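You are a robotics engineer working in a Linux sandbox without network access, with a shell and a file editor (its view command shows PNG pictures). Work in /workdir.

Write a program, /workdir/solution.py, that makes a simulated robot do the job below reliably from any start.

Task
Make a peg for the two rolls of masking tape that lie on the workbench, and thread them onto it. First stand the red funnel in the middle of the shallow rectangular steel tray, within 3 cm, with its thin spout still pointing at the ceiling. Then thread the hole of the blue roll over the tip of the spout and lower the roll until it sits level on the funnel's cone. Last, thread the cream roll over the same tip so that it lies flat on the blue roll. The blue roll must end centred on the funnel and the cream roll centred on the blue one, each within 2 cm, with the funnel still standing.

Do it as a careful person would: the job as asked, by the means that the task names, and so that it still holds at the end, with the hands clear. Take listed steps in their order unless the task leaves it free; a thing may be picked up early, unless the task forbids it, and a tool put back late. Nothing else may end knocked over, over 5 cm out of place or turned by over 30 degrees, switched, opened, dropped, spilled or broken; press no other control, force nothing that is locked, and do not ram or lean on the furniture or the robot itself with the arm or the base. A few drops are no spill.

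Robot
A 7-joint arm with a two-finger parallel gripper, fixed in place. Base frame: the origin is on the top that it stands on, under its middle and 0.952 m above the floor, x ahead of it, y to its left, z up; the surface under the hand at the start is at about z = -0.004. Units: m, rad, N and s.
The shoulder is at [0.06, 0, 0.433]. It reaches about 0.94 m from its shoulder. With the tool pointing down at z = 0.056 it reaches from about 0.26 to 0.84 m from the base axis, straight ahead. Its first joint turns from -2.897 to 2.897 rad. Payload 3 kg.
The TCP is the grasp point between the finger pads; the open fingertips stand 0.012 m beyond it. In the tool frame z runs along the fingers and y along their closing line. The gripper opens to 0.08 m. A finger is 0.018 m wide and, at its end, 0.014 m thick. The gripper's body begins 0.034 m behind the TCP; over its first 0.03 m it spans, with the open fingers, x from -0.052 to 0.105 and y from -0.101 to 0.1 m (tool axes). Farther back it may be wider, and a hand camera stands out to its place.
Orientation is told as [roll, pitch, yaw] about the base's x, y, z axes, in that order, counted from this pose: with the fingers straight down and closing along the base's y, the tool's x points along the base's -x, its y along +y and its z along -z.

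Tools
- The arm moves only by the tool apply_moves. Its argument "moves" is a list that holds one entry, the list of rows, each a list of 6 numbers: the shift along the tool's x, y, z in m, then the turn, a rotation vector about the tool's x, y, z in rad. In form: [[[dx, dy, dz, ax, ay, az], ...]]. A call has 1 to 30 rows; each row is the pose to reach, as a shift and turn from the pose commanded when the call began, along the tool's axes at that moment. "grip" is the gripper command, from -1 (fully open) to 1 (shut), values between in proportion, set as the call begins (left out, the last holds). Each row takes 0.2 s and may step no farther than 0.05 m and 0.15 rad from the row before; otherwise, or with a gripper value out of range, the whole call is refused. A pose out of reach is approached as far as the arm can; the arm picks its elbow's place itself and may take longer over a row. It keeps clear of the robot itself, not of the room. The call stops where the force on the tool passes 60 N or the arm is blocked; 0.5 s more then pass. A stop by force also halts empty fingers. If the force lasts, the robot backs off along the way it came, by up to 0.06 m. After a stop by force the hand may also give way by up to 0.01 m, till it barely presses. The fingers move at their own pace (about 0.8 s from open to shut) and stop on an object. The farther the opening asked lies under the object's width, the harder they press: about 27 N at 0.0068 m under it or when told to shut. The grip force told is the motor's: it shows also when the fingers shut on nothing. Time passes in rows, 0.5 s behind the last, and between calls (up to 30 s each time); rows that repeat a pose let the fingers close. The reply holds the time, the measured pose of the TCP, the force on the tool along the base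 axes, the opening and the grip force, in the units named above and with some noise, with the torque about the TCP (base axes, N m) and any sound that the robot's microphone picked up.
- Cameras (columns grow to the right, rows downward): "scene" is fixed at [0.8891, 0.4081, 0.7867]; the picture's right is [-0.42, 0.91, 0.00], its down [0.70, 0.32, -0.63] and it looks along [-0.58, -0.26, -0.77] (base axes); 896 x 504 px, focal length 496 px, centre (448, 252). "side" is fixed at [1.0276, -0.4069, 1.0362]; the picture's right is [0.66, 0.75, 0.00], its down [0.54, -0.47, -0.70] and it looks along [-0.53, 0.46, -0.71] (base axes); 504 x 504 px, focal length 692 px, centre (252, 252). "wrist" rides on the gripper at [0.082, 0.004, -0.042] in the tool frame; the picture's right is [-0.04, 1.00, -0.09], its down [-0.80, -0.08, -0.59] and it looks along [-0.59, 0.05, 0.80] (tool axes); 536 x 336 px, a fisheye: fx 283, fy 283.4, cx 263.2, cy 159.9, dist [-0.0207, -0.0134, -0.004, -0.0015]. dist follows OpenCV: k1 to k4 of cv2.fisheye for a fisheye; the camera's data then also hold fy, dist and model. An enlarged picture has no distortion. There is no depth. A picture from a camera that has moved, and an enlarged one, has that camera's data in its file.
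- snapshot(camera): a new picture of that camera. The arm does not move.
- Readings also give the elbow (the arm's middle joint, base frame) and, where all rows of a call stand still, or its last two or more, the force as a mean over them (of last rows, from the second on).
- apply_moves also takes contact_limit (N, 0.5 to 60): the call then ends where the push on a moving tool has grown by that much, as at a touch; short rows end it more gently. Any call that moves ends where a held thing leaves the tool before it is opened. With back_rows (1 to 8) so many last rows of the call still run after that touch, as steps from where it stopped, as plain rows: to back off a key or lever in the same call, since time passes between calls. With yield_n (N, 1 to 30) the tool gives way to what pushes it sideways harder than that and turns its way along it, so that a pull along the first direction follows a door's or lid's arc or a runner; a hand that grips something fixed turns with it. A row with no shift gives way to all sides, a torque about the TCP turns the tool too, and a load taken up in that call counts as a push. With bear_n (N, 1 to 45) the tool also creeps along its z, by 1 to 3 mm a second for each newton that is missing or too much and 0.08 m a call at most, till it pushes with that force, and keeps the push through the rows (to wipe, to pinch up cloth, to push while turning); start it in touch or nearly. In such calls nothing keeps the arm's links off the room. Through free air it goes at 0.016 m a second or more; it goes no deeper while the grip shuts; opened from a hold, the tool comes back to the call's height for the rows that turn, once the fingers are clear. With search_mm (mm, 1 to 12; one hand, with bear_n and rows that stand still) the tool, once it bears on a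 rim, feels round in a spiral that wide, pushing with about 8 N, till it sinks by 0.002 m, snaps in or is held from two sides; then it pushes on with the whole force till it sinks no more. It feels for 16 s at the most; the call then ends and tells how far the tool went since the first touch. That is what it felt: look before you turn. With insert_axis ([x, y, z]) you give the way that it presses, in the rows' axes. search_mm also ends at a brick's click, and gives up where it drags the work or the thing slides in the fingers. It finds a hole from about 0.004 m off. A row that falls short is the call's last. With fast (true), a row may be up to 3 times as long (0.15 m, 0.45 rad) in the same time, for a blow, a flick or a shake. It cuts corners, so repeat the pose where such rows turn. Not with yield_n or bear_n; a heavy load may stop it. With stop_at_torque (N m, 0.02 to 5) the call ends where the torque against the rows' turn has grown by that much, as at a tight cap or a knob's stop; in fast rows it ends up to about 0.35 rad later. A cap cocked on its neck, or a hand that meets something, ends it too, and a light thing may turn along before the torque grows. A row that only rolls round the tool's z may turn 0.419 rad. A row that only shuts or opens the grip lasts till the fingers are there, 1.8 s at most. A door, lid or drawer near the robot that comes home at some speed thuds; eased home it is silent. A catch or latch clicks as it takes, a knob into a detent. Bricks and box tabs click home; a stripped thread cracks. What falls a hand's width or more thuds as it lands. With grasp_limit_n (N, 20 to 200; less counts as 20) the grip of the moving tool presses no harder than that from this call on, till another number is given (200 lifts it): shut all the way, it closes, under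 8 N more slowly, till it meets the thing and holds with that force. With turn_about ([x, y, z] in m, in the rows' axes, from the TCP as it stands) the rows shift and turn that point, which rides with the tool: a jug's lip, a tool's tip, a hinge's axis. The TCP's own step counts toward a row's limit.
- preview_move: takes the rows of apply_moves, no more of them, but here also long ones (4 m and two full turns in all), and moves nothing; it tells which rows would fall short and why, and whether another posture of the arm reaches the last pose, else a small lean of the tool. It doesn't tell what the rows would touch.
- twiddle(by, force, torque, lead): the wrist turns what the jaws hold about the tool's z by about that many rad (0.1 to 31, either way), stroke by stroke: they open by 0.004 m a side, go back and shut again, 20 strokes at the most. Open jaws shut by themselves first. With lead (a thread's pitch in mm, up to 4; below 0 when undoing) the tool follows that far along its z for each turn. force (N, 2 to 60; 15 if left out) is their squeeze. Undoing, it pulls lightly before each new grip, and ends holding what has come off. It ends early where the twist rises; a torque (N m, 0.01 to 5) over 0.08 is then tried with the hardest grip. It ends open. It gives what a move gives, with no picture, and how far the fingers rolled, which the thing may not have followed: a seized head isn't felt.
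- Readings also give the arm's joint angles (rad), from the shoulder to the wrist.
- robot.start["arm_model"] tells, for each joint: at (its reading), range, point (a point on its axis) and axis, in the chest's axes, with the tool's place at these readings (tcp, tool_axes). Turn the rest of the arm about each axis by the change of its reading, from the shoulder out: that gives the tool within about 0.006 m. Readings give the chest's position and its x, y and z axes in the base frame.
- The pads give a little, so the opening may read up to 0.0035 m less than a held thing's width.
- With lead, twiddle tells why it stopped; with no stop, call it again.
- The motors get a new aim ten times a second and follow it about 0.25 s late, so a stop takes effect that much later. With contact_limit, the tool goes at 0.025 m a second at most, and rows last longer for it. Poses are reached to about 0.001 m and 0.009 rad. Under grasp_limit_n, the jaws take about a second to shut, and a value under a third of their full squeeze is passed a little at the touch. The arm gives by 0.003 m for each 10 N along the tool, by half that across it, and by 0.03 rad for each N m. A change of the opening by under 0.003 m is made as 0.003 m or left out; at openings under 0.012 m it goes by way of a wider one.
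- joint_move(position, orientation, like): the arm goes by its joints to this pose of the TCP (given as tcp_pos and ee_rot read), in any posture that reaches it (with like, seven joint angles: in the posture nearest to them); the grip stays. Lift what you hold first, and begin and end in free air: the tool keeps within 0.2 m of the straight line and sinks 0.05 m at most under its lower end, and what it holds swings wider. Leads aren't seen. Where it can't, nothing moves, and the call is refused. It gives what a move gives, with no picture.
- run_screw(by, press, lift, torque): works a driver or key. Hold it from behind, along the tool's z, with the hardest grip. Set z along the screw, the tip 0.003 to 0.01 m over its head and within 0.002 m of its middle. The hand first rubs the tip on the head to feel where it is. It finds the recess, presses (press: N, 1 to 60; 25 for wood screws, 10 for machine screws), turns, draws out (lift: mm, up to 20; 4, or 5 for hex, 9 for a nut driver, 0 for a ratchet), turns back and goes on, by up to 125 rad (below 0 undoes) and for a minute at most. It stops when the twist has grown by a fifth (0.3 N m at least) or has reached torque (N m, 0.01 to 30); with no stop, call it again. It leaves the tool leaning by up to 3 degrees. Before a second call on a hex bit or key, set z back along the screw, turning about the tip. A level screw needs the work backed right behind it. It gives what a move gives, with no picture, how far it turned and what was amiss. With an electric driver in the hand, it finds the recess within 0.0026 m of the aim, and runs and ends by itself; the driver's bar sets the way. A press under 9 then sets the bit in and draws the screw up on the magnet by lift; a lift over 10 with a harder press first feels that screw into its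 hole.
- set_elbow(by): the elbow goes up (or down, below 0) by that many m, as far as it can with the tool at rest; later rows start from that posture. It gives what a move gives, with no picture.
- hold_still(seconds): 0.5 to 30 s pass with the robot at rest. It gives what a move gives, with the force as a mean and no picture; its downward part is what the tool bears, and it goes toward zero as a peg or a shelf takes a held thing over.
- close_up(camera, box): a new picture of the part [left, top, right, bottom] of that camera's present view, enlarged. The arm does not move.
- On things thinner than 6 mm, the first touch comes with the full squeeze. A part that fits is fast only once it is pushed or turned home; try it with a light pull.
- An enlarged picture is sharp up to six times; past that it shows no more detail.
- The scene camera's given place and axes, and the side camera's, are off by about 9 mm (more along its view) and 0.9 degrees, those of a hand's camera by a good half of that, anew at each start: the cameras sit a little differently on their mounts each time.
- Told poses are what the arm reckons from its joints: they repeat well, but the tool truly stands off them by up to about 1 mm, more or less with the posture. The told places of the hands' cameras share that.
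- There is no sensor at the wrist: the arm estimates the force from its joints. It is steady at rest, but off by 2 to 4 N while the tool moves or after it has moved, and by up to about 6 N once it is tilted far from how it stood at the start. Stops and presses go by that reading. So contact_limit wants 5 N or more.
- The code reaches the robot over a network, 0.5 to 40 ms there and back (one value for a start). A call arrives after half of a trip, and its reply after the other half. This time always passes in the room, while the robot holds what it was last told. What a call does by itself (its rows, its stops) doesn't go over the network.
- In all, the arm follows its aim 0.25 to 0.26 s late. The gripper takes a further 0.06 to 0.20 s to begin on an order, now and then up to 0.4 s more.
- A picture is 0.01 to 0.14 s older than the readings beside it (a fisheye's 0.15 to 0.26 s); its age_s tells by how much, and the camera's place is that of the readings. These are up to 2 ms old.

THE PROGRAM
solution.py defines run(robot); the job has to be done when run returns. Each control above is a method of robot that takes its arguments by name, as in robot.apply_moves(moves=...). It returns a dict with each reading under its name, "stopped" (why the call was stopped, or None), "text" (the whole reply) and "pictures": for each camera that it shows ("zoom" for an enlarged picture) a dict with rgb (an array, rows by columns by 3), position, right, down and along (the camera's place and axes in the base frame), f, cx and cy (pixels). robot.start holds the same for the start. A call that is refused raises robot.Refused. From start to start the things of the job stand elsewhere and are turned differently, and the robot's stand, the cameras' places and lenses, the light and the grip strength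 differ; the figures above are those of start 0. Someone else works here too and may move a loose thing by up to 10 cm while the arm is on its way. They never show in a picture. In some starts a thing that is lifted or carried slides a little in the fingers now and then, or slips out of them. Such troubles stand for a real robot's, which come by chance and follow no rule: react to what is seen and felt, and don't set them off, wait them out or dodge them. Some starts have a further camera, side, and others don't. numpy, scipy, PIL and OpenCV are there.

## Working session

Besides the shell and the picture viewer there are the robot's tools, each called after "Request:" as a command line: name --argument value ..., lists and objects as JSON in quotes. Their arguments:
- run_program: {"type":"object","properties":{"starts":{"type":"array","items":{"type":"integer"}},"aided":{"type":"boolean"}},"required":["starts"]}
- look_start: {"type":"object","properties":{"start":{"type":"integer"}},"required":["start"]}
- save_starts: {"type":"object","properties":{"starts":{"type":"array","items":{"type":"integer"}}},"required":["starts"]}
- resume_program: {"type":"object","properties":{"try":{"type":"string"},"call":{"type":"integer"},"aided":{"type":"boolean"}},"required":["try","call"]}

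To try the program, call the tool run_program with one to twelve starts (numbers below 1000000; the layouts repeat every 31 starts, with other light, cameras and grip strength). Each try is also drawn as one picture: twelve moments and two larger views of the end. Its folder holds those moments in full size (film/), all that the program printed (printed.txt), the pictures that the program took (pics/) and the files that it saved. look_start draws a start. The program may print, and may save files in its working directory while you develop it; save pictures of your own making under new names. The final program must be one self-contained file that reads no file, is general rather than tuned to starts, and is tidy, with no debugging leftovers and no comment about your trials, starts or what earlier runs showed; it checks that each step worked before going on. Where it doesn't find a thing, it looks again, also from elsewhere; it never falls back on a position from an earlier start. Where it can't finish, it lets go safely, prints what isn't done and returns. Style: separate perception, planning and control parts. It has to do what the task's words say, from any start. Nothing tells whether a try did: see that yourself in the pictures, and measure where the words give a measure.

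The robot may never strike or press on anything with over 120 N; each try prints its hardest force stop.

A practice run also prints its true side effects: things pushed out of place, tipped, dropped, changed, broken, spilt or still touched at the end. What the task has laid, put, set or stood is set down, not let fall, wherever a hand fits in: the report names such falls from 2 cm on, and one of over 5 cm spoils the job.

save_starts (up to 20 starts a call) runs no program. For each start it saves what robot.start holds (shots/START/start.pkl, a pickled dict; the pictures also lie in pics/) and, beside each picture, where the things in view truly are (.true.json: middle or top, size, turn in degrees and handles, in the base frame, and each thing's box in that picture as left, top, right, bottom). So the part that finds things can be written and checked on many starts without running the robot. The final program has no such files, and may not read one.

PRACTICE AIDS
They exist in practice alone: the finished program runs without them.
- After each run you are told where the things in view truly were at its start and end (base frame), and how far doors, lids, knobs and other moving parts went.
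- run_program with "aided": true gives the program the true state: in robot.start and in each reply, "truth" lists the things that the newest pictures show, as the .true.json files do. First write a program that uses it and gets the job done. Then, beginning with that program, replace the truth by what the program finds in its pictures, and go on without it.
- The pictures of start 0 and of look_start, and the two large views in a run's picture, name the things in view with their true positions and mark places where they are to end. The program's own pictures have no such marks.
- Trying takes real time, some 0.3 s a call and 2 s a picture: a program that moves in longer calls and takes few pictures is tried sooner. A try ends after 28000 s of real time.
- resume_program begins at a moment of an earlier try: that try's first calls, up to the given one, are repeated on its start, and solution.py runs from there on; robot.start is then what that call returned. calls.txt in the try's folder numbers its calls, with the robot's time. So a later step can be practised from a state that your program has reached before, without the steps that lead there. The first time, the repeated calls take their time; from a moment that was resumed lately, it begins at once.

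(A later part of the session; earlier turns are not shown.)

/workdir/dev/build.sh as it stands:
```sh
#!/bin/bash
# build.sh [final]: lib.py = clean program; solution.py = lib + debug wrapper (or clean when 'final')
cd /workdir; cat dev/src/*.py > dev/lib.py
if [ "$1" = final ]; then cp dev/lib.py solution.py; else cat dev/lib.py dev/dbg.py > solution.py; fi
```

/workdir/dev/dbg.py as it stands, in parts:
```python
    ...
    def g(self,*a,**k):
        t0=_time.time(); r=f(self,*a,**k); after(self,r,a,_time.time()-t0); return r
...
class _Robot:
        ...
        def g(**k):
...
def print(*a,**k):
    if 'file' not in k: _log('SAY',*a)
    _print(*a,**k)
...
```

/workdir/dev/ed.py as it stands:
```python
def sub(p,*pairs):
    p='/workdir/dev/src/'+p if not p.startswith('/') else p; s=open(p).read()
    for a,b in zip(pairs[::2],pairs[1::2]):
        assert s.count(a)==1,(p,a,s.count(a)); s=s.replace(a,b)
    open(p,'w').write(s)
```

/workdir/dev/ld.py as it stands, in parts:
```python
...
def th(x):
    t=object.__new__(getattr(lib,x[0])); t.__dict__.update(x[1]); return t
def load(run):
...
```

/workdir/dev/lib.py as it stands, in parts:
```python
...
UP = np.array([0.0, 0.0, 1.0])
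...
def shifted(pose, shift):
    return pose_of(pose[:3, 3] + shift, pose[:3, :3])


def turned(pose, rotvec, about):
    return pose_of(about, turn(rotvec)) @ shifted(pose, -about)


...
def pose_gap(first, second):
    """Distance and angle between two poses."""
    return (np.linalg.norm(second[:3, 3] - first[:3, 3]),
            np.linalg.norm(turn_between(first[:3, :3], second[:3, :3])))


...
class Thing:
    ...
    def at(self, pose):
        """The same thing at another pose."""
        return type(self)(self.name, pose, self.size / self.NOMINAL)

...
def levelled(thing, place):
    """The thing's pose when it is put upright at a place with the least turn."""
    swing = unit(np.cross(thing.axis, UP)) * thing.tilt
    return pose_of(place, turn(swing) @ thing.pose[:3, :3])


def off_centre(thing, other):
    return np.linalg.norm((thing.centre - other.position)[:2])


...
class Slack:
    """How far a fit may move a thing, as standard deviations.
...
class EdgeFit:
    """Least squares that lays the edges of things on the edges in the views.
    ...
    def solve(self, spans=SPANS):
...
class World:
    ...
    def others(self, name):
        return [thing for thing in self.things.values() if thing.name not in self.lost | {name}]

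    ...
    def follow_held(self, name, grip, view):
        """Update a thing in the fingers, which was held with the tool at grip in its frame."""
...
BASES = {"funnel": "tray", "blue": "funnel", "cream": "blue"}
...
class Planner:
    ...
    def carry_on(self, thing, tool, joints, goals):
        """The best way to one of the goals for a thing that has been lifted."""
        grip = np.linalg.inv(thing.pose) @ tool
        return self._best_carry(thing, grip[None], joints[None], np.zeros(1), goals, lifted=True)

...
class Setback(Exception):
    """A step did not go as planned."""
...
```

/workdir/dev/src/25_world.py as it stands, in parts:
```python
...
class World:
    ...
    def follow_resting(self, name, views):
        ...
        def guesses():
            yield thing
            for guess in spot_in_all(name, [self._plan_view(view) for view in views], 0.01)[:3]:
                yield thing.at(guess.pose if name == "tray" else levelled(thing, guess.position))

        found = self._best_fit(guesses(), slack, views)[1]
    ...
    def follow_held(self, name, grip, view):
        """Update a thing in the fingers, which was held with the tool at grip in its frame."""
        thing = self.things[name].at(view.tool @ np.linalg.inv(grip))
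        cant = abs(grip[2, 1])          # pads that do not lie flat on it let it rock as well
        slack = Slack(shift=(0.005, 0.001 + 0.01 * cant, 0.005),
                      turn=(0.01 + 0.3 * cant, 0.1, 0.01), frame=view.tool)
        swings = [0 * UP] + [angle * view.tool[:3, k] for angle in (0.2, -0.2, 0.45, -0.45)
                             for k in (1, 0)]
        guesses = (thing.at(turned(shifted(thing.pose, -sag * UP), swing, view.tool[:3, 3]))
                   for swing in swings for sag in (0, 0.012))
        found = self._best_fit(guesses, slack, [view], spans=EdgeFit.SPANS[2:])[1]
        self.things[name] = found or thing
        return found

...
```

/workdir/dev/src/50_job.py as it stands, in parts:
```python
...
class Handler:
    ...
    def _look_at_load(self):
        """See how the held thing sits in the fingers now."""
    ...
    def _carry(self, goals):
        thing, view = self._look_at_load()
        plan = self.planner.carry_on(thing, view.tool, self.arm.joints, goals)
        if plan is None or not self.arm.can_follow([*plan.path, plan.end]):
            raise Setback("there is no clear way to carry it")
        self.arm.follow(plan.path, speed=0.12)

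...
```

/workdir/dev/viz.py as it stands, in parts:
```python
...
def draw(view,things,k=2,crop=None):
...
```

Request:
run_program --starts '[62,63,64,65,66,67,68,69,70,71]'

```text
start 62: the program ran to its end; ended at 245 s after 202 calls; force stops 0; side effects: none; picture: runs/024_start62/film.png
truly, at the start (base frame, m): funnel middle [0.686, 0.172, 0.063], turned -80.0 degrees; drip tray top [0.498, 0.072, 0.0], turned -59.0 degrees; masking tape middle [0.229, 0.119, 0.009], turned -140.0 degrees; masking tape middle [0.197, -0.059, 0.009], turned -84.0 degrees; steel drip tray middle [0.498, 0.072, 0.005], turned -59.0 degrees
truly, at the end (base frame, m): funnel middle [0.501, 0.075, 0.067], turned -75.0 degrees; drip tray top [0.498, 0.073, 0.0], turned -59.0 degrees; masking tape middle [0.498, 0.085, 0.048], turned -165.0 degrees; masking tape middle [0.499, 0.084, 0.075], turned -99.0 degrees; jointing paste tube middle [0.42, 0.422, 0.01], turned -11.0 degrees; steel drip tray middle [0.498, 0.073, 0.005], turned -59.0 degrees
Done: both rolls are on the funnel.

start 63: the program ran to its end; ended at 245 s after 196 calls; force stops 0; side effects: none; picture: runs/024_start63/film.png
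truly, at the start (base frame, m): funnel middle [0.638, 0.519, 0.059], turned -168.0 degrees; drip tray top [0.557, 0.207, 0.0], turned -123.0 degrees; masking tape middle [0.465, 0.337, 0.009], turned -123.0 degrees; masking tape middle [0.314, -0.046, 0.009], turned -42.0 degrees; oil can trigger middle [0.127, 0.513, 0.048], turned to -0.0 degrees (shut 0.0, open 12.0); black pump head middle [0.139, 0.481, 0.022], turned 159.0 degrees; yellow oil can middle [0.147, 0.452, 0.027], turned 159.0 degrees; pump outlet middle [0.116, 0.543, 0.03], turned to -0.0 degrees (shut 0.0, open 4.0); jointing paste tube middle [0.268, 0.477, 0.01], turned 32.0 degrees; red screwdriver middle [0.213, 0.496, 0.003], turned -127.0 degrees; oily rag middle [0.198, 0.513, -0.001], its own corners [[0.221, 0.329, -0.003], [0.424, 0.552, -0.003], [0.079, 0.68, -0.003], [0.012, 0.408, -0.003]], 100% lying open; yellow spout middle [0.192, 0.396, 0.002], turned 15.0 degrees; thinnest hex key middle [0.204, 0.608, 0.0], turned 137.0 degrees; cotton bud middle [0.064, 0.464, 0.0], turned 6.0 degrees; crumpled tissue middle [0.285, 0.643, 0.005], its own corners [[0.289, 0.604, -0.002], [0.309, 0.635, -0.002], [0.296, 0.692, -0.002], [0.26, 0.625, -0.001]], 91% lying open; metal bottle cap middle [0.103, 0.355, 0.004], turned 51.0 degrees
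truly, at the end (base frame, m): funnel middle [0.545, 0.2, 0.063], turned -138.0 degrees; drip tray top [0.557, 0.207, 0.0], turned -123.0 degrees; masking tape middle [0.553, 0.207, 0.047], turned -127.0 degrees; masking tape middle [0.554, 0.208, 0.072], turned -40.0 degrees; steel drip tray middle [0.557, 0.207, 0.005], turned -123.0 degrees
truly, parts that move: oil can trigger turns from 0 (shut) to 12 (open) degrees: -0 at the start, -0 to -0 on the way, -0 at the end; pump outlet turns from 0 (shut) to 4 (open) degrees: -0 at the start, -0 to -0 on the way, -0 at the end; bench scale tare button slides from 0 (shut) to 2 (open) mm: -0 at the start, -0 to -0 on the way, -0 at the end
Done: both rolls are on the funnel.

start 64: the program ran to its end; ended at 241 s after 195 calls; force stops 0; side effects: none; picture: runs/024_start64/film.png
truly, at the start (base frame, m): funnel middle [0.651, -0.469, 0.051], turned -162.0 degrees; drip tray top [0.417, -0.306, -0.006], turned -78.0 degrees; masking tape middle [0.258, -0.066, 0.003], turned 54.0 degrees; masking tape middle [0.174, -0.163, 0.003], turned -19.0 degrees; jointing paste tube middle [0.546, -0.024, 0.003], turned -58.0 degrees; lid middle [0.278, 0.159, 0.216], turned -6.0 degrees; yellow oil can middle [0.523, 0.093, 0.02], turned 70.0 degrees; yellow spout middle [0.468, 0.05, -0.004], turned -75.0 degrees; red screwdriver middle [0.565, 0.028, -0.003], turned 140.0 degrees; oil can trigger middle [0.582, 0.112, 0.041], turned to -0.0 degrees (shut 0.0, open 12.0); steel drip tray middle [0.417, -0.306, -0.001], turned -78.0 degrees; oily rag middle [0.581, 0.043, -0.007], its own corners [[0.403, 0.022, -0.009], [0.617, -0.176, -0.009], [0.744, 0.157, -0.009], [0.481, 0.224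, -0.009]], 100% lying open; black pump head middle [0.551, 0.101, 0.015], turned 70.0 degrees; crumpled tissue middle [0.707, -0.042, -0.002], its own corners [[0.669, -0.045, -0.008], [0.699, -0.065, -0.008], [0.754, -0.053, -0.008], [0.689, -0.017, -0.008]], 91% lying open; pump outlet middle [0.611, 0.123, 0.023], turned to -0.0 degrees (shut 0.0, open 4.0); deionised water bottle middle [0.278, 0.159, 0.107], turned -6.0 degrees
truly, at the end (base frame, m): funnel middle [0.414, -0.313, 0.055], turned -90.0 degrees; drip tray top [0.417, -0.306, -0.006], turned -78.0 degrees; masking tape middle [0.414, -0.304, 0.038], turned 60.0 degrees; masking tape middle [0.414, -0.305, 0.062], turned -5.0 degrees; green bottle cap middle [0.806, -0.331, 0.14], turned 177.0 degrees; jointing paste tube middle [0.546, -0.024, 0.003], turned -58.0 degrees; steel drip tray middle [0.417, -0.306, -0.001], turned -78.0 degrees; machine oil bottle middle [0.806, -0.331, 0.068], turned 177.0 degrees; measuring beaker middle [0.724, -0.356, 0.015], turned -2.0 degrees; cross-head screwdriver middle [0.771, -0.144, 0.001], turned 88.0 degrees
truly, parts that move: oil can trigger turns from 0 (shut) to 12 (open) degrees: -0 at the start, -0 to -0 on the way, -0 at the end; pump outlet turns from 0 (shut) to 4 (open) degrees: -0 at the start, -0 to -0 on the way, -0 at the end; vice jaw slides from 0 (shut) to 77 (open) mm: 0 at the start, 0 to 0 on the way, 0 at the end
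Done: both rolls are on the funnel.

start 65: the program ran to its end; ended at 255 s after 198 calls; force stops 0; side effects: none; picture: runs/024_start65/film.png
truly, at the start (base frame, m): funnel middle [0.796, 0.418, 0.059], turned 63.0 degrees; drip tray top [0.694, 0.157, -0.004], turned 36.0 degrees; masking tape middle [0.23, -0.155, 0.005], turned -121.0 degrees; masking tape middle [0.339, 0.097, 0.005], turned -67.0 degrees; green bottle cap middle [0.518, -0.005, 0.169], turned -138.0 degrees; machine oil bottle middle [0.518, -0.005, 0.083], turned -138.0 degrees; steel drip tray middle [0.694, 0.157, 0.002], turned 36.0 degrees; jointing paste tube middle [0.328, 0.409, 0.006], turned 21.0 degrees; cross-head screwdriver middle [0.539, 0.579, 0.004], turned 103.0 degrees; yellow spout middle [0.231, 0.339, -0.002], turned 3.0 degrees; red screwdriver middle [0.275, 0.44, -0.001], turned -153.0 degrees; yellow oil can middle [0.195, 0.408, 0.025], turned 143.0 degrees
truly, at the end (base frame, m): funnel middle [0.702, 0.161, 0.064], turned 46.0 degrees; drip tray top [0.695, 0.157, -0.004], turned 36.0 degrees; masking tape middle [0.695, 0.153, 0.045], turned -44.0 degrees; masking tape middle [0.695, 0.153, 0.071], turned -68.0 degrees; green bottle cap middle [0.518, -0.005, 0.169], turned -138.0 degrees; steel drip tray middle [0.695, 0.157, 0.002], turned 36.0 degrees
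truly, parts that move: bench scale tare button slides from 0 (shut) to 2 (open) mm: -0 at the start, -0 to -0 on the way, -0 at the end; oil can trigger turns from 0 (shut) to 12 (open) degrees: -0 at the start, -0 to -0 on the way, -0 at the end
Done: both rolls are on the funnel.

start 66: the program ran to its end; ended at 291 s after 239 calls; force stops 0; side effects: none; picture: runs/024_start66/film.png
truly, at the start (base frame, m): funnel middle [0.268, -0.029, 0.064], turned -132.0 degrees; drip tray top [0.537, 0.087, 0.001], turned -149.0 degrees; masking tape middle [0.787, -0.059, 0.01], turned 116.0 degrees; masking tape middle [0.948, 0.014, 0.01], turned -2.0 degrees; steel drip tray middle [0.537, 0.087, 0.006], turned -149.0 degrees; green bottle cap middle [0.805, 0.125, 0.161], turned 116.0 degrees; machine oil bottle middle [0.805, 0.125, 0.082], turned 116.0 degrees
truly, at the end (base frame, m): funnel middle [0.553, 0.084, 0.068], turned -134.0 degrees; drip tray top [0.537, 0.087, 0.001], turned -149.0 degrees; masking tape middle [0.561, 0.091, 0.049], turned 137.0 degrees; masking tape middle [0.558, 0.09, 0.076], turned -1.0 degrees; green bottle cap middle [0.805, 0.125, 0.161], turned 116.0 degrees; lid middle [0.946, -0.217, 0.212], turned 158.0 degrees; machine oil bottle middle [0.805, 0.125, 0.082], turned 116.0 degrees; steel drip tray middle [0.537, 0.087, 0.006], turned -149.0 degrees
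truly, parts that move: oil can trigger turns from 0 (shut) to 12 (open) degrees: -0 at the start, -0 to -0 on the way, -0 at the end
Done: both rolls are on the funnel.

start 67: the program ran to its end; ended at 236 s after 192 calls; force stops 0; side effects: none; picture: runs/024_start67/film.png
truly, at the start (base frame, m): funnel middle [0.824, -0.019, 0.062], turned 98.0 degrees; drip tray top [0.584, -0.063, 0.001], turned -73.0 degrees; masking tape middle [0.251, 0.092, 0.01], turned 131.0 degrees; masking tape middle [0.241, -0.104, 0.01], turned 164.0 degrees; jointing paste tube middle [0.538, 0.306, 0.011], turned -23.0 degrees; yellow oil can middle [0.444, 0.395, 0.029], turned 102.0 degrees; oil can trigger middle [0.485, 0.449, 0.051], turned to -0.0 degrees (shut 0.0, open 12.0); yellow spout middle [0.423, 0.322, 0.003], turned -40.0 degrees; black pump head middle [0.464, 0.419, 0.024], turned 102.0 degrees; red screwdriver middle [0.521, 0.364, 0.004], turned 167.0 degrees; oily rag middle [0.527, 0.387, -0.001], its own corners [[0.382, 0.257, -0.002], [0.696, 0.217, -0.002], [0.599, 0.589, -0.002], [0.325, 0.484, -0.002]], 100% lying open; pump outlet middle [0.503, 0.476, 0.032], turned to -0.0 degrees (shut 0.0, open 4.0); metal bottle cap middle [0.334, 0.375, 0.006], turned -5.0 degrees; cotton bud middle [0.404, 0.473, 0.001], turned -80.0 degrees; thinnest hex key middle [0.612, 0.439, 0.001], turned 76.0 degrees; crumpled tissue middle [0.691, 0.391, 0.006], its own corners [[0.659, 0.364, -0.001], [0.698, 0.366, -0.001], [0.739, 0.41, -0.002], [0.66, 0.402, -0.001]], 91% lying open
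truly, at the end (base frame, m): funnel middle [0.589, -0.072, 0.067], turned 101.0 degrees; drip tray top [0.584, -0.063, 0.001], turned -73.0 degrees; masking tape middle [0.592, -0.082, 0.048], turned 132.0 degrees; masking tape middle [0.591, -0.083, 0.074], turned 148.0 degrees; steel drip tray middle [0.584, -0.063, 0.006], turned -73.0 degrees
truly, parts that move: oil can trigger turns from 0 (shut) to 12 (open) degrees: -0 at the start, -0 to -0 on the way, -0 at the end; pump outlet turns from 0 (shut) to 4 (open) degrees: -0 at the start, -0 to -0 on the way, -0 at the end; pump rod slides from 0 (shut) to 3 (open) mm: -0 at the start, -0 to -0 on the way, -0 at the end
Done: both rolls are on the funnel.

start 68: the program ran to its end; ended at 239 s after 196 calls; force stops 0; side effects: none; picture: runs/024_start68/film.png
truly, at the start (base frame, m): funnel middle [0.563, 0.664, 0.058], turned 157.0 degrees; drip tray top [0.466, 0.452, -0.005], turned 29.0 degrees; masking tape middle [0.175, 0.33, 0.005], turned -7.0 degrees; masking tape middle [0.258, 0.131, 0.005], turned -127.0 degrees; steel drip tray middle [0.466, 0.452, 0.001], turned 29.0 degrees
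truly, at the end (base frame, m): funnel middle [0.471, 0.458, 0.063], turned -164.0 degrees; drip tray top [0.466, 0.452, -0.005], turned 29.0 degrees; masking tape middle [0.481, 0.461, 0.043], turned -14.0 degrees; masking tape middle [0.478, 0.457, 0.07], turned -127.0 degrees; steel drip tray middle [0.466, 0.452, 0.001], turned 29.0 degrees
truly, parts that move: oil can trigger turns from 0 (shut) to 12 (open) degrees: -0 at the start, -0 to -0 on the way, -0 at the end; pump outlet turns from 0 (shut) to 4 (open) degrees: -0 at the start, -0 to -0 on the way, -0 at the end
Done: both rolls are on the funnel.

start 69: the program ran to its end; ended at 246 s after 203 calls; force stops 0; side effects: none; picture: runs/024_start69/film.png
truly, at the start (base frame, m): funnel middle [0.072, -0.836, 0.049], turned -159.0 degrees; drip tray top [0.041, -0.511, -0.006], turned 34.0 degrees; masking tape middle [0.101, -0.21, 0.002], turned -28.0 degrees; masking tape middle [-0.059, -0.206, 0.002], turned -119.0 degrees; steel drip tray middle [0.041, -0.511, -0.001], turned 34.0 degrees; jointing paste tube middle [0.324, -0.426, 0.003], turned -108.0 degrees; cross-head screwdriver middle [0.318, -0.67, 0.001], turned 27.0 degrees; red screwdriver middle [0.374, -0.407, -0.003], turned 79.0 degrees
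truly, at the end (base frame, m): funnel middle [0.027, -0.516, 0.053], turned -137.0 degrees; drip tray top [0.041, -0.511, -0.006], turned 34.0 degrees; masking tape middle [0.034, -0.51, 0.036], turned 13.0 degrees; masking tape middle [0.033, -0.507, 0.06], turned -42.0 degrees; cross-head screwdriver middle [0.318, -0.67, 0.001], turned 27.0 degrees; jointing paste tube middle [0.324, -0.426, 0.003], turned -108.0 degrees; steel drip tray middle [0.041, -0.511, -0.001], turned 34.0 degrees
truly, parts that move: vice jaw slides from 0 (shut) to 75 (open) mm: 0 at the start, 0 to 0 on the way, 0 at the end; vice screw bar turns from 0 (shut) to 200 (open) degrees: 0 at the start, 0 to 0 on the way, 0 at the end; oil can trigger turns from 0 (shut) to 12 (open) degrees: -0 at the start, -0 to -0 on the way, -0 at the end
Done: both rolls are on the funnel.

start 70: the program ran to its end; ended at 235 s after 196 calls; force stops 0; side effects: none; picture: runs/024_start70/film.png
truly, at the start (base frame, m): funnel middle [0.61, 0.414, 0.053], turned -138.0 degrees; drip tray top [0.483, 0.179, -0.003], turned -14.0 degrees; masking tape middle [0.302, 0.066, 0.005], turned 167.0 degrees; masking tape middle [0.416, -0.033, 0.005], turned -103.0 degrees; steel drip tray middle [0.483, 0.179, 0.002], turned -14.0 degrees; jointing paste tube middle [0.3, 0.416, 0.006], turned 26.0 degrees
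truly, at the end (base frame, m): funnel middle [0.487, 0.173, 0.057], turned 179.0 degrees; drip tray top [0.483, 0.179, -0.003], turned -14.0 degrees; masking tape middle [0.497, 0.174, 0.041], turned 173.0 degrees; masking tape middle [0.498, 0.171, 0.066], turned -97.0 degrees; lid middle [0.25, -0.144, 0.201], turned -112.0 degrees; steel drip tray middle [0.483, 0.179, 0.002], turned -14.0 degrees
truly, parts that move: oil can trigger turns from 0 (shut) to 12 (open) degrees: -0 at the start, -0 to -0 on the way, -0 at the end; pump rod slides from 0 (shut) to 3 (open) mm: -0 at the start, -0 to -0 on the way, -0 at the end
Done: both rolls are on the funnel.

start 71: the program ran to its end; ended at 295 s after 238 calls; force stops 0; side effects: none; picture: runs/024_start71/film.png
truly, at the start (base frame, m): funnel middle [0.57, -0.671, 0.064], turned -88.0 degrees; drip tray top [0.286, -0.555, 0.002], turned -173.0 degrees; masking tape middle [0.193, -0.324, 0.011], turned 169.0 degrees; masking tape middle [0.018, -0.435, 0.011], turned 138.0 degrees; lid middle [-0.16, -0.279, 0.153], turned 177.0 degrees; penetrating oil can middle [-0.16, -0.279, 0.08], turned 177.0 degrees
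truly, at the end (base frame, m): funnel middle [0.287, -0.56, 0.068], turned -161.0 degrees; drip tray top [0.286, -0.556, 0.002], turned -173.0 degrees; masking tape middle [0.297, -0.557, 0.049], turned 169.0 degrees; masking tape middle [0.297, -0.555, 0.076], turned 141.0 degrees; measuring beaker middle [0.679, -0.582, 0.024], turned -100.0 degrees; steel drip tray middle [0.286, -0.556, 0.007], turned -173.0 degrees; cross-head screwdriver middle [0.727, -0.395, 0.01], turned 22.0 degrees
funnel: it cannot be made out in the fingers
Done: both rolls are on the funnel.
```

```bash
cd /workdir; cut -c1-190 runs/024_start71/log.txt | head -36; echo; grep -n "funnel\|tray" runs/024_start66/log.txt | cut -c1-120
```

```text
[83] measure v23 q0.94 0.4s funnel [ 570.3 -660.3   -0.3] tilt 0.0 [ 60.6 131.1]
[83] measure v23 q0.96 0.2s tray [ 286.2 -553.6   -0.3] tilt 0.0 [104.1  72.3  18.2]
[83] measure v23 q0.98 0.4s blue [ 193.  -323.9   -0.3] tilt 0.0 [59.1 40.  26.3]
[83] measure v23 q0.99 0.3s cream [  19.3 -434.6   -0.3] tilt 0.0 [59.3 40.3 26.4]
[83] calibrate True 8 [-4.9  4.6 -5.1 -2.3 -7.2  4.8] bench -0.3 11.0s
[83] plan funnel 0.7s cost 1.09 head -58->-131 lean 45 zmax 0.15 zmid 0.15 q [-1.   1.3  0.   1.  -1.1 -0.  -2. ]
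[97] follow_resting v24 q0.96 0.0s funnel [ 569.2 -660.6    0.2] tilt 0.0 
[99]   #95 apply_moves {'grip': 0.22} [0.5703, -0.6596, 0.2207] F [0.9, -1.2, -2.7] w 0.0311 0.0  [] 
[102] follow_resting v25 q0.93 0.0s funnel [ 569.  -660.4    0.4] tilt 0.0 
[105]   #99 apply_moves {'contact_limit': 5} [0.5685, -0.6607, 0.0955] F [-0.1, -1.2, -2.2] w 0.0311 0.0  [] 
[106]   #100 apply_moves {'grip': 1.0} [0.5686, -0.6606, 0.0954] F [0.0, -1.4, -1.8] w 0.0184 42.7  [] 
[110] follow_held v26 q0.55 0.5s funnel None 
[110] SAY funnel: it cannot be made out in the fingers
[112]   #106 apply_moves {'contact_limit': 5} [0.5704, -0.6617, 0.1426] F [0.3, -0.2, -1.1] w 0.0143 43.4 stopped in row 2: the force on the tool changed by as much as was aske [] 
[114]   #107 apply_moves {'contact_limit': 9} [0.5688, -0.6604, 0.1423] F [3.0, -1.3, -0.1] w 0.0143 42.8 stopped in row 4: the force on the tool changed by as much as was aske [] 
[115]   #108 apply_moves {'grip': -0.13} [0.5688, -0.6604, 0.1422] F [2.6, -1.3, -1.9] w 0.0454 0.0  [] 
[120]   #111 apply_moves {'grip': -1.0} [0.5689, -0.6606, 0.3893] F [0.6, -1.4, -2.5] w 0.0799 0.0  [] 
[131] find_anyhow v28 q0.91 0.4s funnel [ 569.6 -660.8   -0.3] tilt 0.0 
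[142] follow_resting v30 q0.88 0.0s tray [ 286.5 -553.7   -0.3] tilt 0.0 
[142] find_anyhow v30 q0.88 0.1s tray [ 286.5 -553.7   -0.3] tilt 0.0 
[142] plan funnel 0.3s cost 1.05 head -88->-161 lean 32 zmax 0.16 zmid 0.15 q [-0.9  1.3  0.   1.  -0.7  0.5 -2. ]
[148] follow_resting v31 q0.94 0.1s funnel [ 569.  -661.2    0.2] tilt 0.0 
[150]   #134 apply_moves {'grip': 0.22} [0.5693, -0.6607, 0.2234] F [1.2, -0.9, -1.7] w 0.0311 0.1  [] 
[152] follow_resting v32 q0.97 0.0s funnel [ 568.7 -660.7    0.6] tilt 0.0 
[155]   #138 apply_moves {'contact_limit': 5} [0.5681, -0.661, 0.0999] F [-0.1, -1.6, -1.1] w 0.0311 0.1  [] 
[156]   #139 apply_moves {'grip': 1.0} [0.5681, -0.6609, 0.1] F [0.0, -1.6, -0.8] w 0.0181 42.6  [] 
[159] follow_held v33 q1.00 0.0s funnel [ 568.1 -660.5   55.7] tilt 0.1 
[159] plan funnel 0.1s cost 0.97 head -88->-161 lean 32 zmax 0.16 zmid 0.15 q [-0.9  1.1  0.   1.1 -0.7  0.5 -2. ]
[164] follow_held v34 q0.97 0.0s funnel [ 286.4 -553.    57.4] tilt 0.1 
[164] follow_resting v34 q0.92 0.0s tray [ 286.9 -553.3   -0.2] tilt 0.0 
[167]   #148 apply_moves {'contact_limit': 5} [0.2916, -0.5536, 0.1385] F [0.1, -0.6, -0.7] w 0.0181 43.3  [] 
[168] follow_held v35 q0.98 0.1s funnel [ 291.4 -552.3   38.9] tilt 0.2 
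[168] follow_resting v35 q0.91 0.0s tray [ 286.6 -553.3    0.1] tilt 0.0 
[173]   #152 apply_moves {'contact_limit': 5} [0.2919, -0.5531, 0.1037] F [0.0, -0.5, 1.1] w 0.0181 43.3 stopped in row 12: the force on the tool changed by as much as was ask [] 
[174]   #153 apply_moves {'grip': -0.13} [0.2919, -0.5531, 0.1037] F [-0.1, -0.5, 0.8] w 0.0451 0.0  [] 
[179]   #156 apply_moves {'grip': -1.0} [0.2917, -0.5515, 0.3902] F [0.9, -0.5, -0.6] w 0.0799 0.1  [] 

1:[80] measure v23 q0.99 0.3s funnel [275.  -21.2  -2.2] tilt 0.0 [ 62.1 134.6]
2:[80] measure v23 q0.90 0.2s tray [536.5  87.7  -2.2] tilt 0.0 [106.1  73.8  18.6]
6:[80] plan funnel 0.5s cost 0.00 head 120->118 lean 58 zmax 0.15 zmid 0.15 q [-0.5  0.5  0.   2.6  0.6  1.   0. ]
7:[93] follow_resting v24 q1.00 0.0s funnel [275.6 -20.5  -1.9] tilt 0.0 
9:[97] follow_resting v25 q1.00 0.0s funnel [275.9 -20.4  -1.7] tilt 0.0 
12:[104] follow_held v26 q1.00 0.0s funnel [276.5 -19.6  53.4] tilt 0.3 
13:[104] plan funnel 0.1s cost 0.00 head 120->118 lean 58 zmax 0.15 zmid 0.15 q [-0.4  0.3 -0.   2.7  0.6  1.1  0.1]
14:[108] follow_held v27 q1.00 0.0s funnel [535.9  88.3  55.5] tilt 0.3 
15:[108] follow_resting v27 q0.98 0.0s tray [536.9  88.1  -2. ] tilt 0.0 
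17:[112] follow_held v28 q1.00 0.0s funnel [541.8  92.5  37.1] tilt 0.2 
18:[112] follow_resting v28 q1.00 0.0s tray [537.   88.3  -1.8] tilt 0.0 
22:[132] find_anyhow v30 q0.97 0.2s funnel [540.6  90.3   1.8] tilt 0.0 
23:[132] follow_resting v30 q0.84 0.1s tray [536.2  87.2  -1.7] tilt 0.0 
24:[132] find_anyhow v30 q0.84 0.1s tray [536.2  87.2  -1.7] tilt 0.0 
34:[157] follow_resting v34 q0.84 0.1s funnel [542.8  90.9  -2.2] tilt 0.0 
37:[164] follow_resting v35 q0.80 0.1s funnel [543.   89.7  -2.1] tilt 0.0 
43:[186] follow_resting v37 q0.80 0.4s funnel [560.4  90.8  -1.6] tilt 0.0 
44:[186] find_anyhow v37 q0.80 0.4s funnel [560.4  90.8  -1.6] tilt 0.0 
45:[186] follow_resting v37 q0.91 0.0s tray [536.3  87.6  -1.6] tilt 0.0 
46:[186] find_anyhow v37 q0.91 0.1s tray [536.3  87.6  -1.6] tilt 0.0 
62:[240] follow_resting v45 q0.80 0.4s funnel [560.7  90.1  -1.1] tilt 0.0 
63:[240] find_anyhow v45 q0.80 0.4s funnel [560.7  90.1  -1.1] tilt 0.0 
64:[240] follow_resting v45 q0.92 0.0s tray [536.4  87.4  -1.5] tilt 0.0 
65:[240] find_anyhow v45 q0.92 0.1s tray [536.4  87.4  -1.5] tilt 0.0 
85:[291] follow_resting v52 q0.77 0.5s funnel [560.2  91.2  -1.6] tilt 0.0 
86:[291] find_anyhow v52 q0.77 0.5s funnel [560.2  91.2  -1.6] tilt 0.0 
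87:[291] follow_resting v52 q0.87 0.0s tray [536.4  87.4  -1.6] tilt 0.0 
88:[291] find_anyhow v52 q0.87 0.1s tray [536.4  87.4  -1.6] tilt 0.0 
89:[291] SAY Done: both rolls are on the funnel.
90:[291] END funnel [560.2  91.2  -1.6] tilt 0.0
91:[291] END tray [536.4  87.4  -1.6] tilt 0.0
```

```bash
cd /workdir && for s in 6 8 17; do grep -h " TR " runs/016_start$s/log.txt | cut -c1-200; echo; done | head -90
```

```text
[85] TR 75 tcp [  1.1  -0.9 136.9] F [-0.1  0.8 -0.2] fun [  0.9  -0.8 104. ] t0
[88] TR 77 tcp [  0.8  -1.  111.6] F [-1.2  1.5 -1. ] fun [ 0.9 -1.2 78.7] t0
[91] TR 78 tcp [  0.8  -0.6 101.9] F [-0.4  1.6 -0.4] fun [ 0.3 -0.4 69.7] t0
[92] TR 79 tcp [  0.9  -0.5 101.8] F [-0.4  1.6 -1. ] fun [ 0.3 -0.4 69.7] t0
[94] TR 80 tcp [  0.8  -0.8 131.8] F [-0.6  1.8 -1.9] fun [ 0.3 -0.4 69.7] t0
[131] TR 104 tcp [ 43.2  -1.9 116.1] F [-3.8  4.9  1.8] fun [ 1.4 -1.1 69.5] t0 mas [-2.4 -0.2 94.5] t12
[133] TR 106 tcp [42.4 -3.1 90.8] F [-3.2  5.1  2.5] fun [ 1.4 -1.1 69.5] t0 mas [-2.9 -1.1 68.5] t13
[136] TR 107 tcp [43.5 -2.8 82.1] F [-3.3  5.8  3.6] fun [ 1.4 -1.1 69.5] t0 mas [-2.1 -1.5 59.5] t12
[137] TR 108 tcp [47.3 -2.7 83.4] F [-3.1  4.5  2.4] fun [-14.9   0.2  69.5] t0 mas [-14.9   0.2  50.5] t0
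[139] TR 109 tcp [ 47.4  -3.2 113.2] F [-1.9  5.9  0.3] fun [-14.9   0.2  69.5] t0 mas [-14.9   0.2  50.5] t0
[177] TR 133 tcp [ 36.5  -9.7 124.1] F [ 0.3  0.2 -2.6] fun [-12.4  -7.4  69.4] t0 mas [-12.5  -7.5  50.4] t0 mas [-12.5  -7.5 112.4] t0
[179] TR 135 tcp [ 37.2 -10.2  98.4] F [-0.2  0.6 -1.3] fun [-12.4  -7.4  69.4] t0 mas [-12.5  -7.5  50.4] t0 mas [-11.6  -8.   87.4] t1
[182] TR 136 tcp [ 38.2 -10.7  87.6] F [-0.2  0.2 -0.7] fun [-12.4  -7.4  69.4] t0 mas [-11.6  -8.   50.4] t0 mas [-10.7  -8.5  76.4] t0
[183] TR 137 tcp [ 42.7 -10.7  87.3] F [ 0.   1.8 -2. ] fun [-12.4  -7.4  69.4] t0 mas [-11.6  -8.   50.4] t0 mas [-10.7  -8.5  76.4] t0
[185] TR 138 tcp [ 42.7 -10.5 117.7] F [-0.3  0.2 -2.7] fun [-12.4  -7.4  69.4] t0 mas [-11.6  -8.   50.4] t0 mas [-10.7  -8.5  76.4] t0

[82] TR 75 tcp [  1.4   2.7 129.8] F [ 0.3 -0.   2.5] fun [ 1.5  2.9 99.8] t1
[84] TR 77 tcp [  2.    1.9 106.3] F [-0.2 -1.1  0.9] fun [ 2.1  2.6 76.7] t1
[88] TR 78 tcp [ 2.2  1.9 95.8] F [-0.2 -1.6  1.6] fun [ 2.1  2.6 65.7] t0
[89] TR 79 tcp [ 2.2  1.9 95.8] F [-0.2 -1.4  1.3] fun [ 2.1  2.6 65.7] t0
[90] TR 80 tcp [  1.2   2.5 125.9] F [0.1 0.5 0.6] fun [ 2.1  2.6 65.7] t0
[126] TR 104 tcp [ 35.7  -2.  106.9] F [-0.  -0.4  3.5] fun [-2.3 -0.2 65.4] t0 mas [-6.5  0.  89.4] t12
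[128] TR 106 tcp [35.8 -1.7 82.8] F [0.9 0.5 4.3] fun [-2.3 -0.2 65.4] t0 mas [-5.6  0.5 65.4] t12
[131] TR 107 tcp [35.6 -2.4 76.9] F [1.2 0.5 5.5] fun [-6.3 -1.3 65.4] t0 mas [-6.5  0.  60.4] t12
[132] TR 108 tcp [41.2 -2.  77.7] F [-1.4 -0.3  2.5] fun [-14.5  -2.9  65.4] t0 mas [-11.   -0.3  49.4] t5
[134] TR 109 tcp [ 41.1  -2.  107.8] F [-0.4 -0.8  1.4] fun [-14.5  -2.9  65.4] t0 mas [-11.   -0.3  49.4] t5
[169] TR 133 tcp [ 38.2 -12.8 115.5] F [0.9 0.9 0.6] fun [ -9.6 -11.   65.2] t0 mas [-5.5 -9.3 49.2] t5 mas [ -5.  -10.2 108.2] t0
[171] TR 135 tcp [ 37.3 -12.2  90.1] F [0.9 1.3 1.2] fun [ -9.6 -11.   65.2] t0 mas [-5.5 -9.3 49.2] t5 mas [-6.3 -9.8 84.2] t0
[174] TR 136 tcp [ 37.6 -12.6  79.4] F [0.7 1.3 0.7] fun [ -9.6 -11.   65.2] t0 mas [ -8.1 -10.8  48.2] t1 mas [-6.3 -9.8 73.2] t0
[175] TR 137 tcp [ 42.7 -12.3  78.9] F [0.1 0.4 0. ] fun [ -9.6 -11.   65.2] t0 mas [ -8.1 -10.8  48.2] t0 mas [-5.5 -9.3 72.2] t0
[177] TR 138 tcp [ 43.5 -12.6 109.2] F [ 1.7  0.5 -1.1] fun [ -9.6 -11.   65.2] t0 mas [ -8.1 -10.8  48.2] t0 mas [-4.1 -9.7 72.2] t0

[82] TR 75 tcp [  1.6   1.  130. ] F [-0.6 -0.6  0.9] fun [ 0.8  1.2 99.6] t1
[84] TR 77 tcp [  1.2   1.  105.5] F [0.  0.8 0.8] fun [ 0.9  0.9 75.5] t0
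[88] TR 78 tcp [ 2.3  0.9 95.3] F [-0.5  0.5  0.7] fun [ 1.7  1.2 65.5] t0
[89] TR 79 tcp [ 2.3  0.9 95.3] F [-0.4  0.8  0. ] fun [ 1.7  1.2 65.5] t0
[91] TR 80 tcp [  1.6   0.6 124.9] F [ 0.1  0.6 -1.2] fun [ 1.7  1.2 65.5] t0
[126] TR 104 tcp [ 39.   -2.6 110.4] F [-4.5 -0.1 -0.5] fun [-0.3 -1.1 65.4] t0 mas [-4.2 -1.  91.4] t12
[128] TR 106 tcp [38.7 -2.9 85.1] F [-2.3  0.7 -1.9] fun [-0.3 -1.1 65.4] t0 mas [-4.2 -1.  65.4] t12
[132] TR 107 tcp [37.8 -4.1 76.7] F [-2.8  0.4  0.3] fun [-3.9 -2.  65.4] t0 mas [-5.7 -2.4 57.4] t11
[133] TR 108 tcp [42.9 -3.5 77.9] F [-1.5 -0.5  0.8] fun [-7.4 -1.3 65.4] t0 mas [-7.1 -1.  47.4] t1
[135] TR 109 tcp [ 43.3  -3.6 107.6] F [-3.1 -0.3 -0.6] fun [-7.4 -1.3 65.4] t0 mas [-7.1 -1.  47.4] t1
[172] TR 133 tcp [ 39.9  -6.4 116.7] F [-0.7 -1.1 -0.3] fun [-5.8 -4.9 65.3] t0 mas [-5.6 -4.5 47.3] t1 mas [ -6.6  -4.3 107.3] t1
[174] TR 135 tcp [40.4 -6.8 91.8] F [ 0.3  0.8 -0.8] fun [-5.8 -4.9 65.3] t0 mas [-5.6 -4.5 47.3] t1 mas [-5.9 -5.5 82.3] t1
[177] TR 136 tcp [39.8 -7.  81.5] F [0.3 1.  3. ] fun [-5.8 -4.9 65.3] t0 mas [-5.8 -5.5 47.3] t1 mas [-6.8 -5.2 72.3] t1
[178] TR 137 tcp [44.9 -6.6 80.3] F [-0.9 -0.5 -0.7] fun [-5.8 -4.9 65.3] t0 mas [-5.8 -5.5 47.3] t1 mas [-3.7 -5.  72.3] t1
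[180] TR 138 tcp [ 44.9  -7.  110.3] F [-1.   1.  -0.8] fun [-5.8 -4.9 65.3] t0 mas [-5.9 -5.5 47.3] t1 mas [-3.7 -5.  72.3] t1
```

```bash
cd /workdir && cat dev/viz.py; cat > /tmp/b.py <<'E'
import sys; sys.path.insert(0,'dev')
from ld import *; from viz import draw
d,V,w,P=load('024_start71')
v=V[26]; w.things={k:th(x) for k,x in v.known.items()}
t=w.things['funnel'].at(v.tool@np.linalg.inv(v.grip)); print(v.opening)
im=draw(v,[t],2)
d,V,w,P=load('024_start66')
v=V[34]; w.things={k:th(x) for k,x in v.known.items()}; w.follow_held('blue',v.grip,v)
f=w.things['funnel']
fit=EdgeFit([f],[Slack(shift=(0.03,0.03,0.0004))],[v],w.others('funnel')).solve(); print(f.position,fit.things[0].position,fit.quality,fit.expected)
im2=draw(v,[fit.things[0]],2)
cv2.imwrite('/tmp/a.png',np.vstack([im,im2]))
E
python /tmp/b.py
```

```text
from lib import *
def draw(view,things,k=2,crop=None):
    im=cv2.resize(view.rgb.astype(np.uint8)[...,::-1],None,fx=k,fy=k,interpolation=cv2.INTER_CUBIC)
    for t in things:
        rows,keep=open_edges(t,view,things)
        for u in view.project(placed(t.pose,rows[keep,0]))[0]:
            cv2.circle(im,tuple(np.round(((u+0.5)*k-0.5)*16).astype(int)),16,(0,255,0),-1,cv2.LINE_AA,4)
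    if crop is not None:
        c=view.project(np.array([crop[0]]))[0][0]*k; im=cv2.getRectSubPix(im,(crop[1],crop[1]),tuple(np.round(c)+0.5))
    return im
0.0143
[0.541 0.09  0.002] [0.541 0.091 0.002] [0.8] [[20.]]
```

View /tmp/a.png

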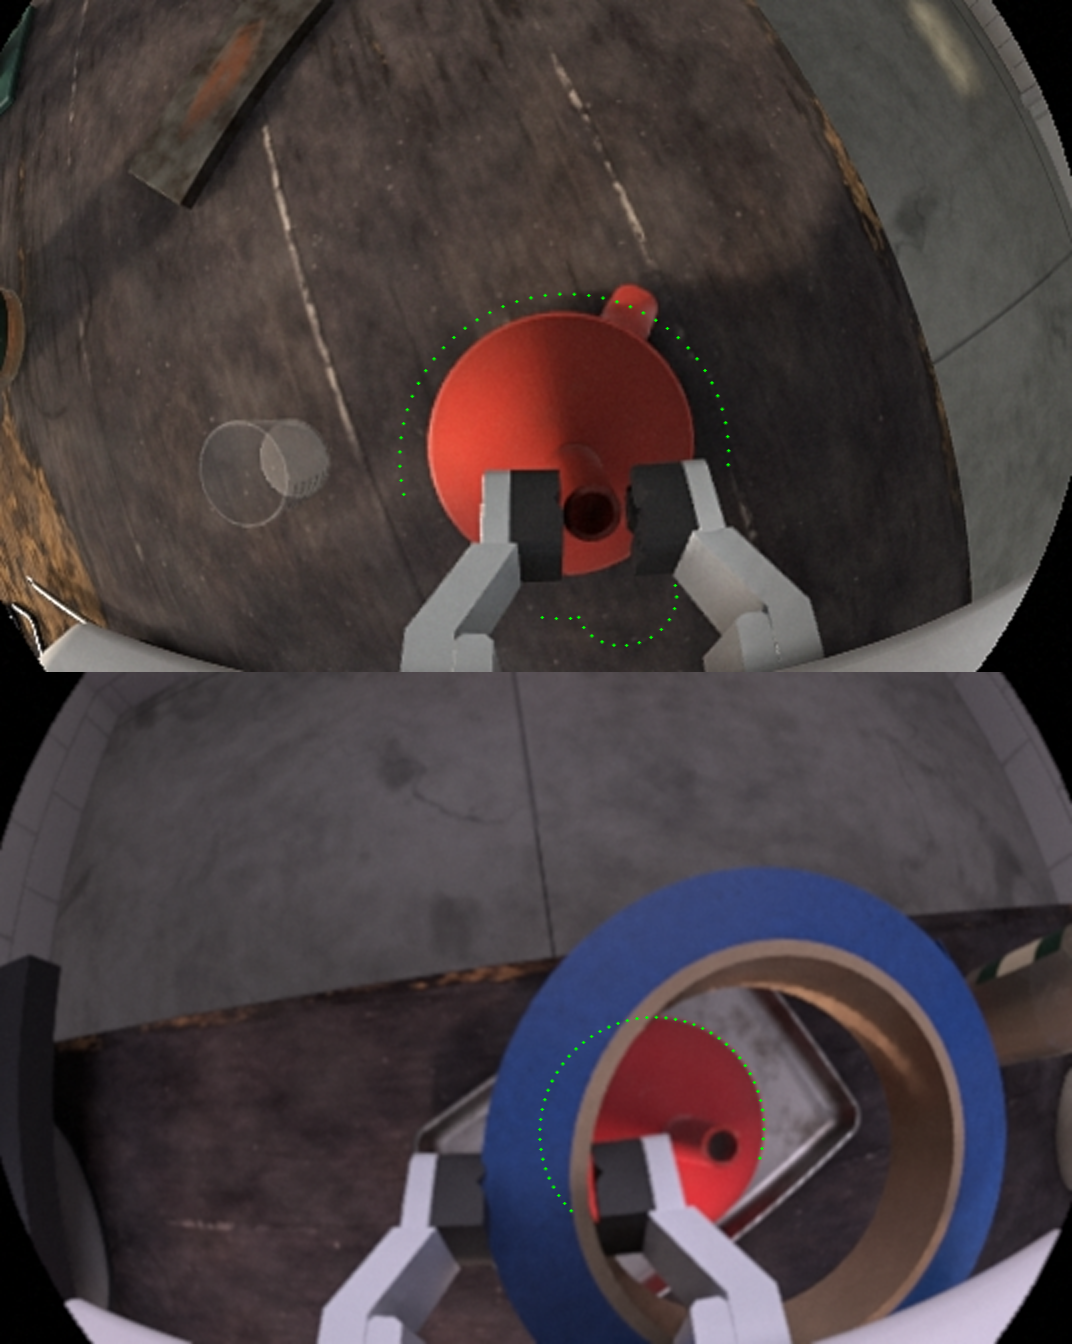

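```bash
cd /workdir && python - <<'E'
import sys; sys.path.insert(0,'dev')
from ed import sub
sub('25_world.py',"""                yield thing.at(guess.pose if name == "tray" else levelled(thing, guess.position))
""","""                place = np.r_[guess.position[:2], thing.position[2]]
                yield thing.at(guess.pose if name == "tray" else levelled(thing, place))
""","""        guesses = (thing.at(turned(shifted(thing.pose, -sag * UP), swing, view.tool[:3, 3]))
                   for swing in swings for sag in (0, 0.012))
""","""        guesses = (thing.at(turned(shifted(thing.pose, -sag * UP), swing, view.tool[:3, 3]))
                   for swing in swings for sag in np.arange(0, 0.01 + thing.height / 4, 0.012))
""")
sub('50_job.py',"""        thing, view = self._look_at_load()
        plan = self.planner.carry_on(""","""        earlier = self.grip
        thing, view = self._look_at_load()
        if pose_gap(earlier, self.grip)[0] > 0.02:
            raise Setback("it has slid nearly out of the fingers")
        plan = self.planner.carry_on(""")
E
dev/build.sh; cat > /tmp/b.py <<'E'
import sys; sys.path.insert(0,'dev')
from ld import *; from viz import draw
d,V,w,P=load('024_start71')
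v=V[26]; w.things={k:th(x) for k,x in v.known.items()}
t=w.follow_held('funnel',v.grip,v); print(t.position,np.degrees(t.tilt),pose_gap(v.grip,np.linalg.inv(t.pose)@v.tool))
# all held views: grip change and funnel fit qualities
import os
for r in sorted(glob.glob('runs/024_*')):
    d,V,w,P=load(os.path.basename(r)); out=[]
    for i,v in enumerate(V):
        if v.held:
            w.things={k:th(x) for k,x in v.known.items()}
            t=w.follow_held(v.held,v.grip,v); g=pose_gap(v.grip,np.linalg.inv(t.pose)@v.tool)
            b=w.things[BASES[v.held]]; s=f"{v.held[0]}{g[0]*1000:.0f}/{np.degrees(g[1]):.0f}"
            if off_centre(t,b)<0.03:
                fit=EdgeFit([b],[Slack(shift=(0.03,0.03,0.0004),turn=(0,0,0.2*b.RIDGE))],[v],w.others(b.name)).solve(); s+=f"[{fit.agreeing[0,0]:.0f}/{fit.expected[0,0]:.0f}]"
            out.append(s)
    print(r[-2:],*out)
E
python /tmp/b.py
```

```text
[ 0.568 -0.661  0.01 ] 2.8606840502395237 (np.float64(0.0459692014267188), np.float64(0.049937452734198806))
62 f1/1 f0/0[36/37] f0/0[40/43] b1/0 b0/0[19/19] b0/0[21/26] c1/1 c0/0[67/67] c1/0[59/62]
63 f1/0 f0/0[47/56] f1/0[50/50] b2/0 b0/0[17/20] b0/0[14/20] c3/0 c0/0[49/51] c0/0[46/49]
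64 f24/0 f1/0[65/65] f0/0[67/67] b3/0 b0/0[17/17] b2/2[6/9] c3/0 c1/4[58/58] c0/0[54/56]
65 f1/0 f1/0[55/57] f0/0[56/57] b2/0 b0/0[19/21] b0/0[20/20] c1/0 c0/0[58/58] c0/0[51/52]
66 f1/0 f1/0[45/46] f0/0[50/50] b1/1 b0/0[20/20] b0/0[20/23] c5/2 c0/0 c1/1 c1/0[78/79] c0/0[55/64]
67 f2/1 f1/0[50/50] f2/1[54/56] b2/1 b0/0[18/18] b0/0[13/20] c1/0 c0/0[65/66] c0/0[59/59]
68 f1/0 f0/0[52/53] f0/0[53/54] b1/0 b0/0[21/21] b1/0[15/15] c1/1 c0/0[49/49] c0/0[49/59]
69 f2/1 f3/2[50/51] f1/1[50/50] b2/0 b1/1[12/13] b1/0[7/14] c2/0 c0/0[51/51] c0/0[52/53]
70 f27/0 f3/1[52/52] f0/0[53/53] b3/0 b0/0[19/22] b0/0[16/16] c2/0 c1/1[52/55] c0/0[47/51]
71 f46/3 f1/0 f1/0[47/51] f0/0[50/55] b1/0 b1/1[23/28] b0/0[25/25] c2/1 c0/0[85/85] c0/0[70/73]
```

```bash
cd /workdir && python - <<'E'
import sys; sys.path.insert(0,'dev')
from ed import sub
sub('50_job.py',"if pose_gap(earlier, self.grip)[0] > 0.02:","if pose_gap(earlier, self.grip)[0] > 0.03:")
E
dev/build.sh
```

```text
(no output)
```

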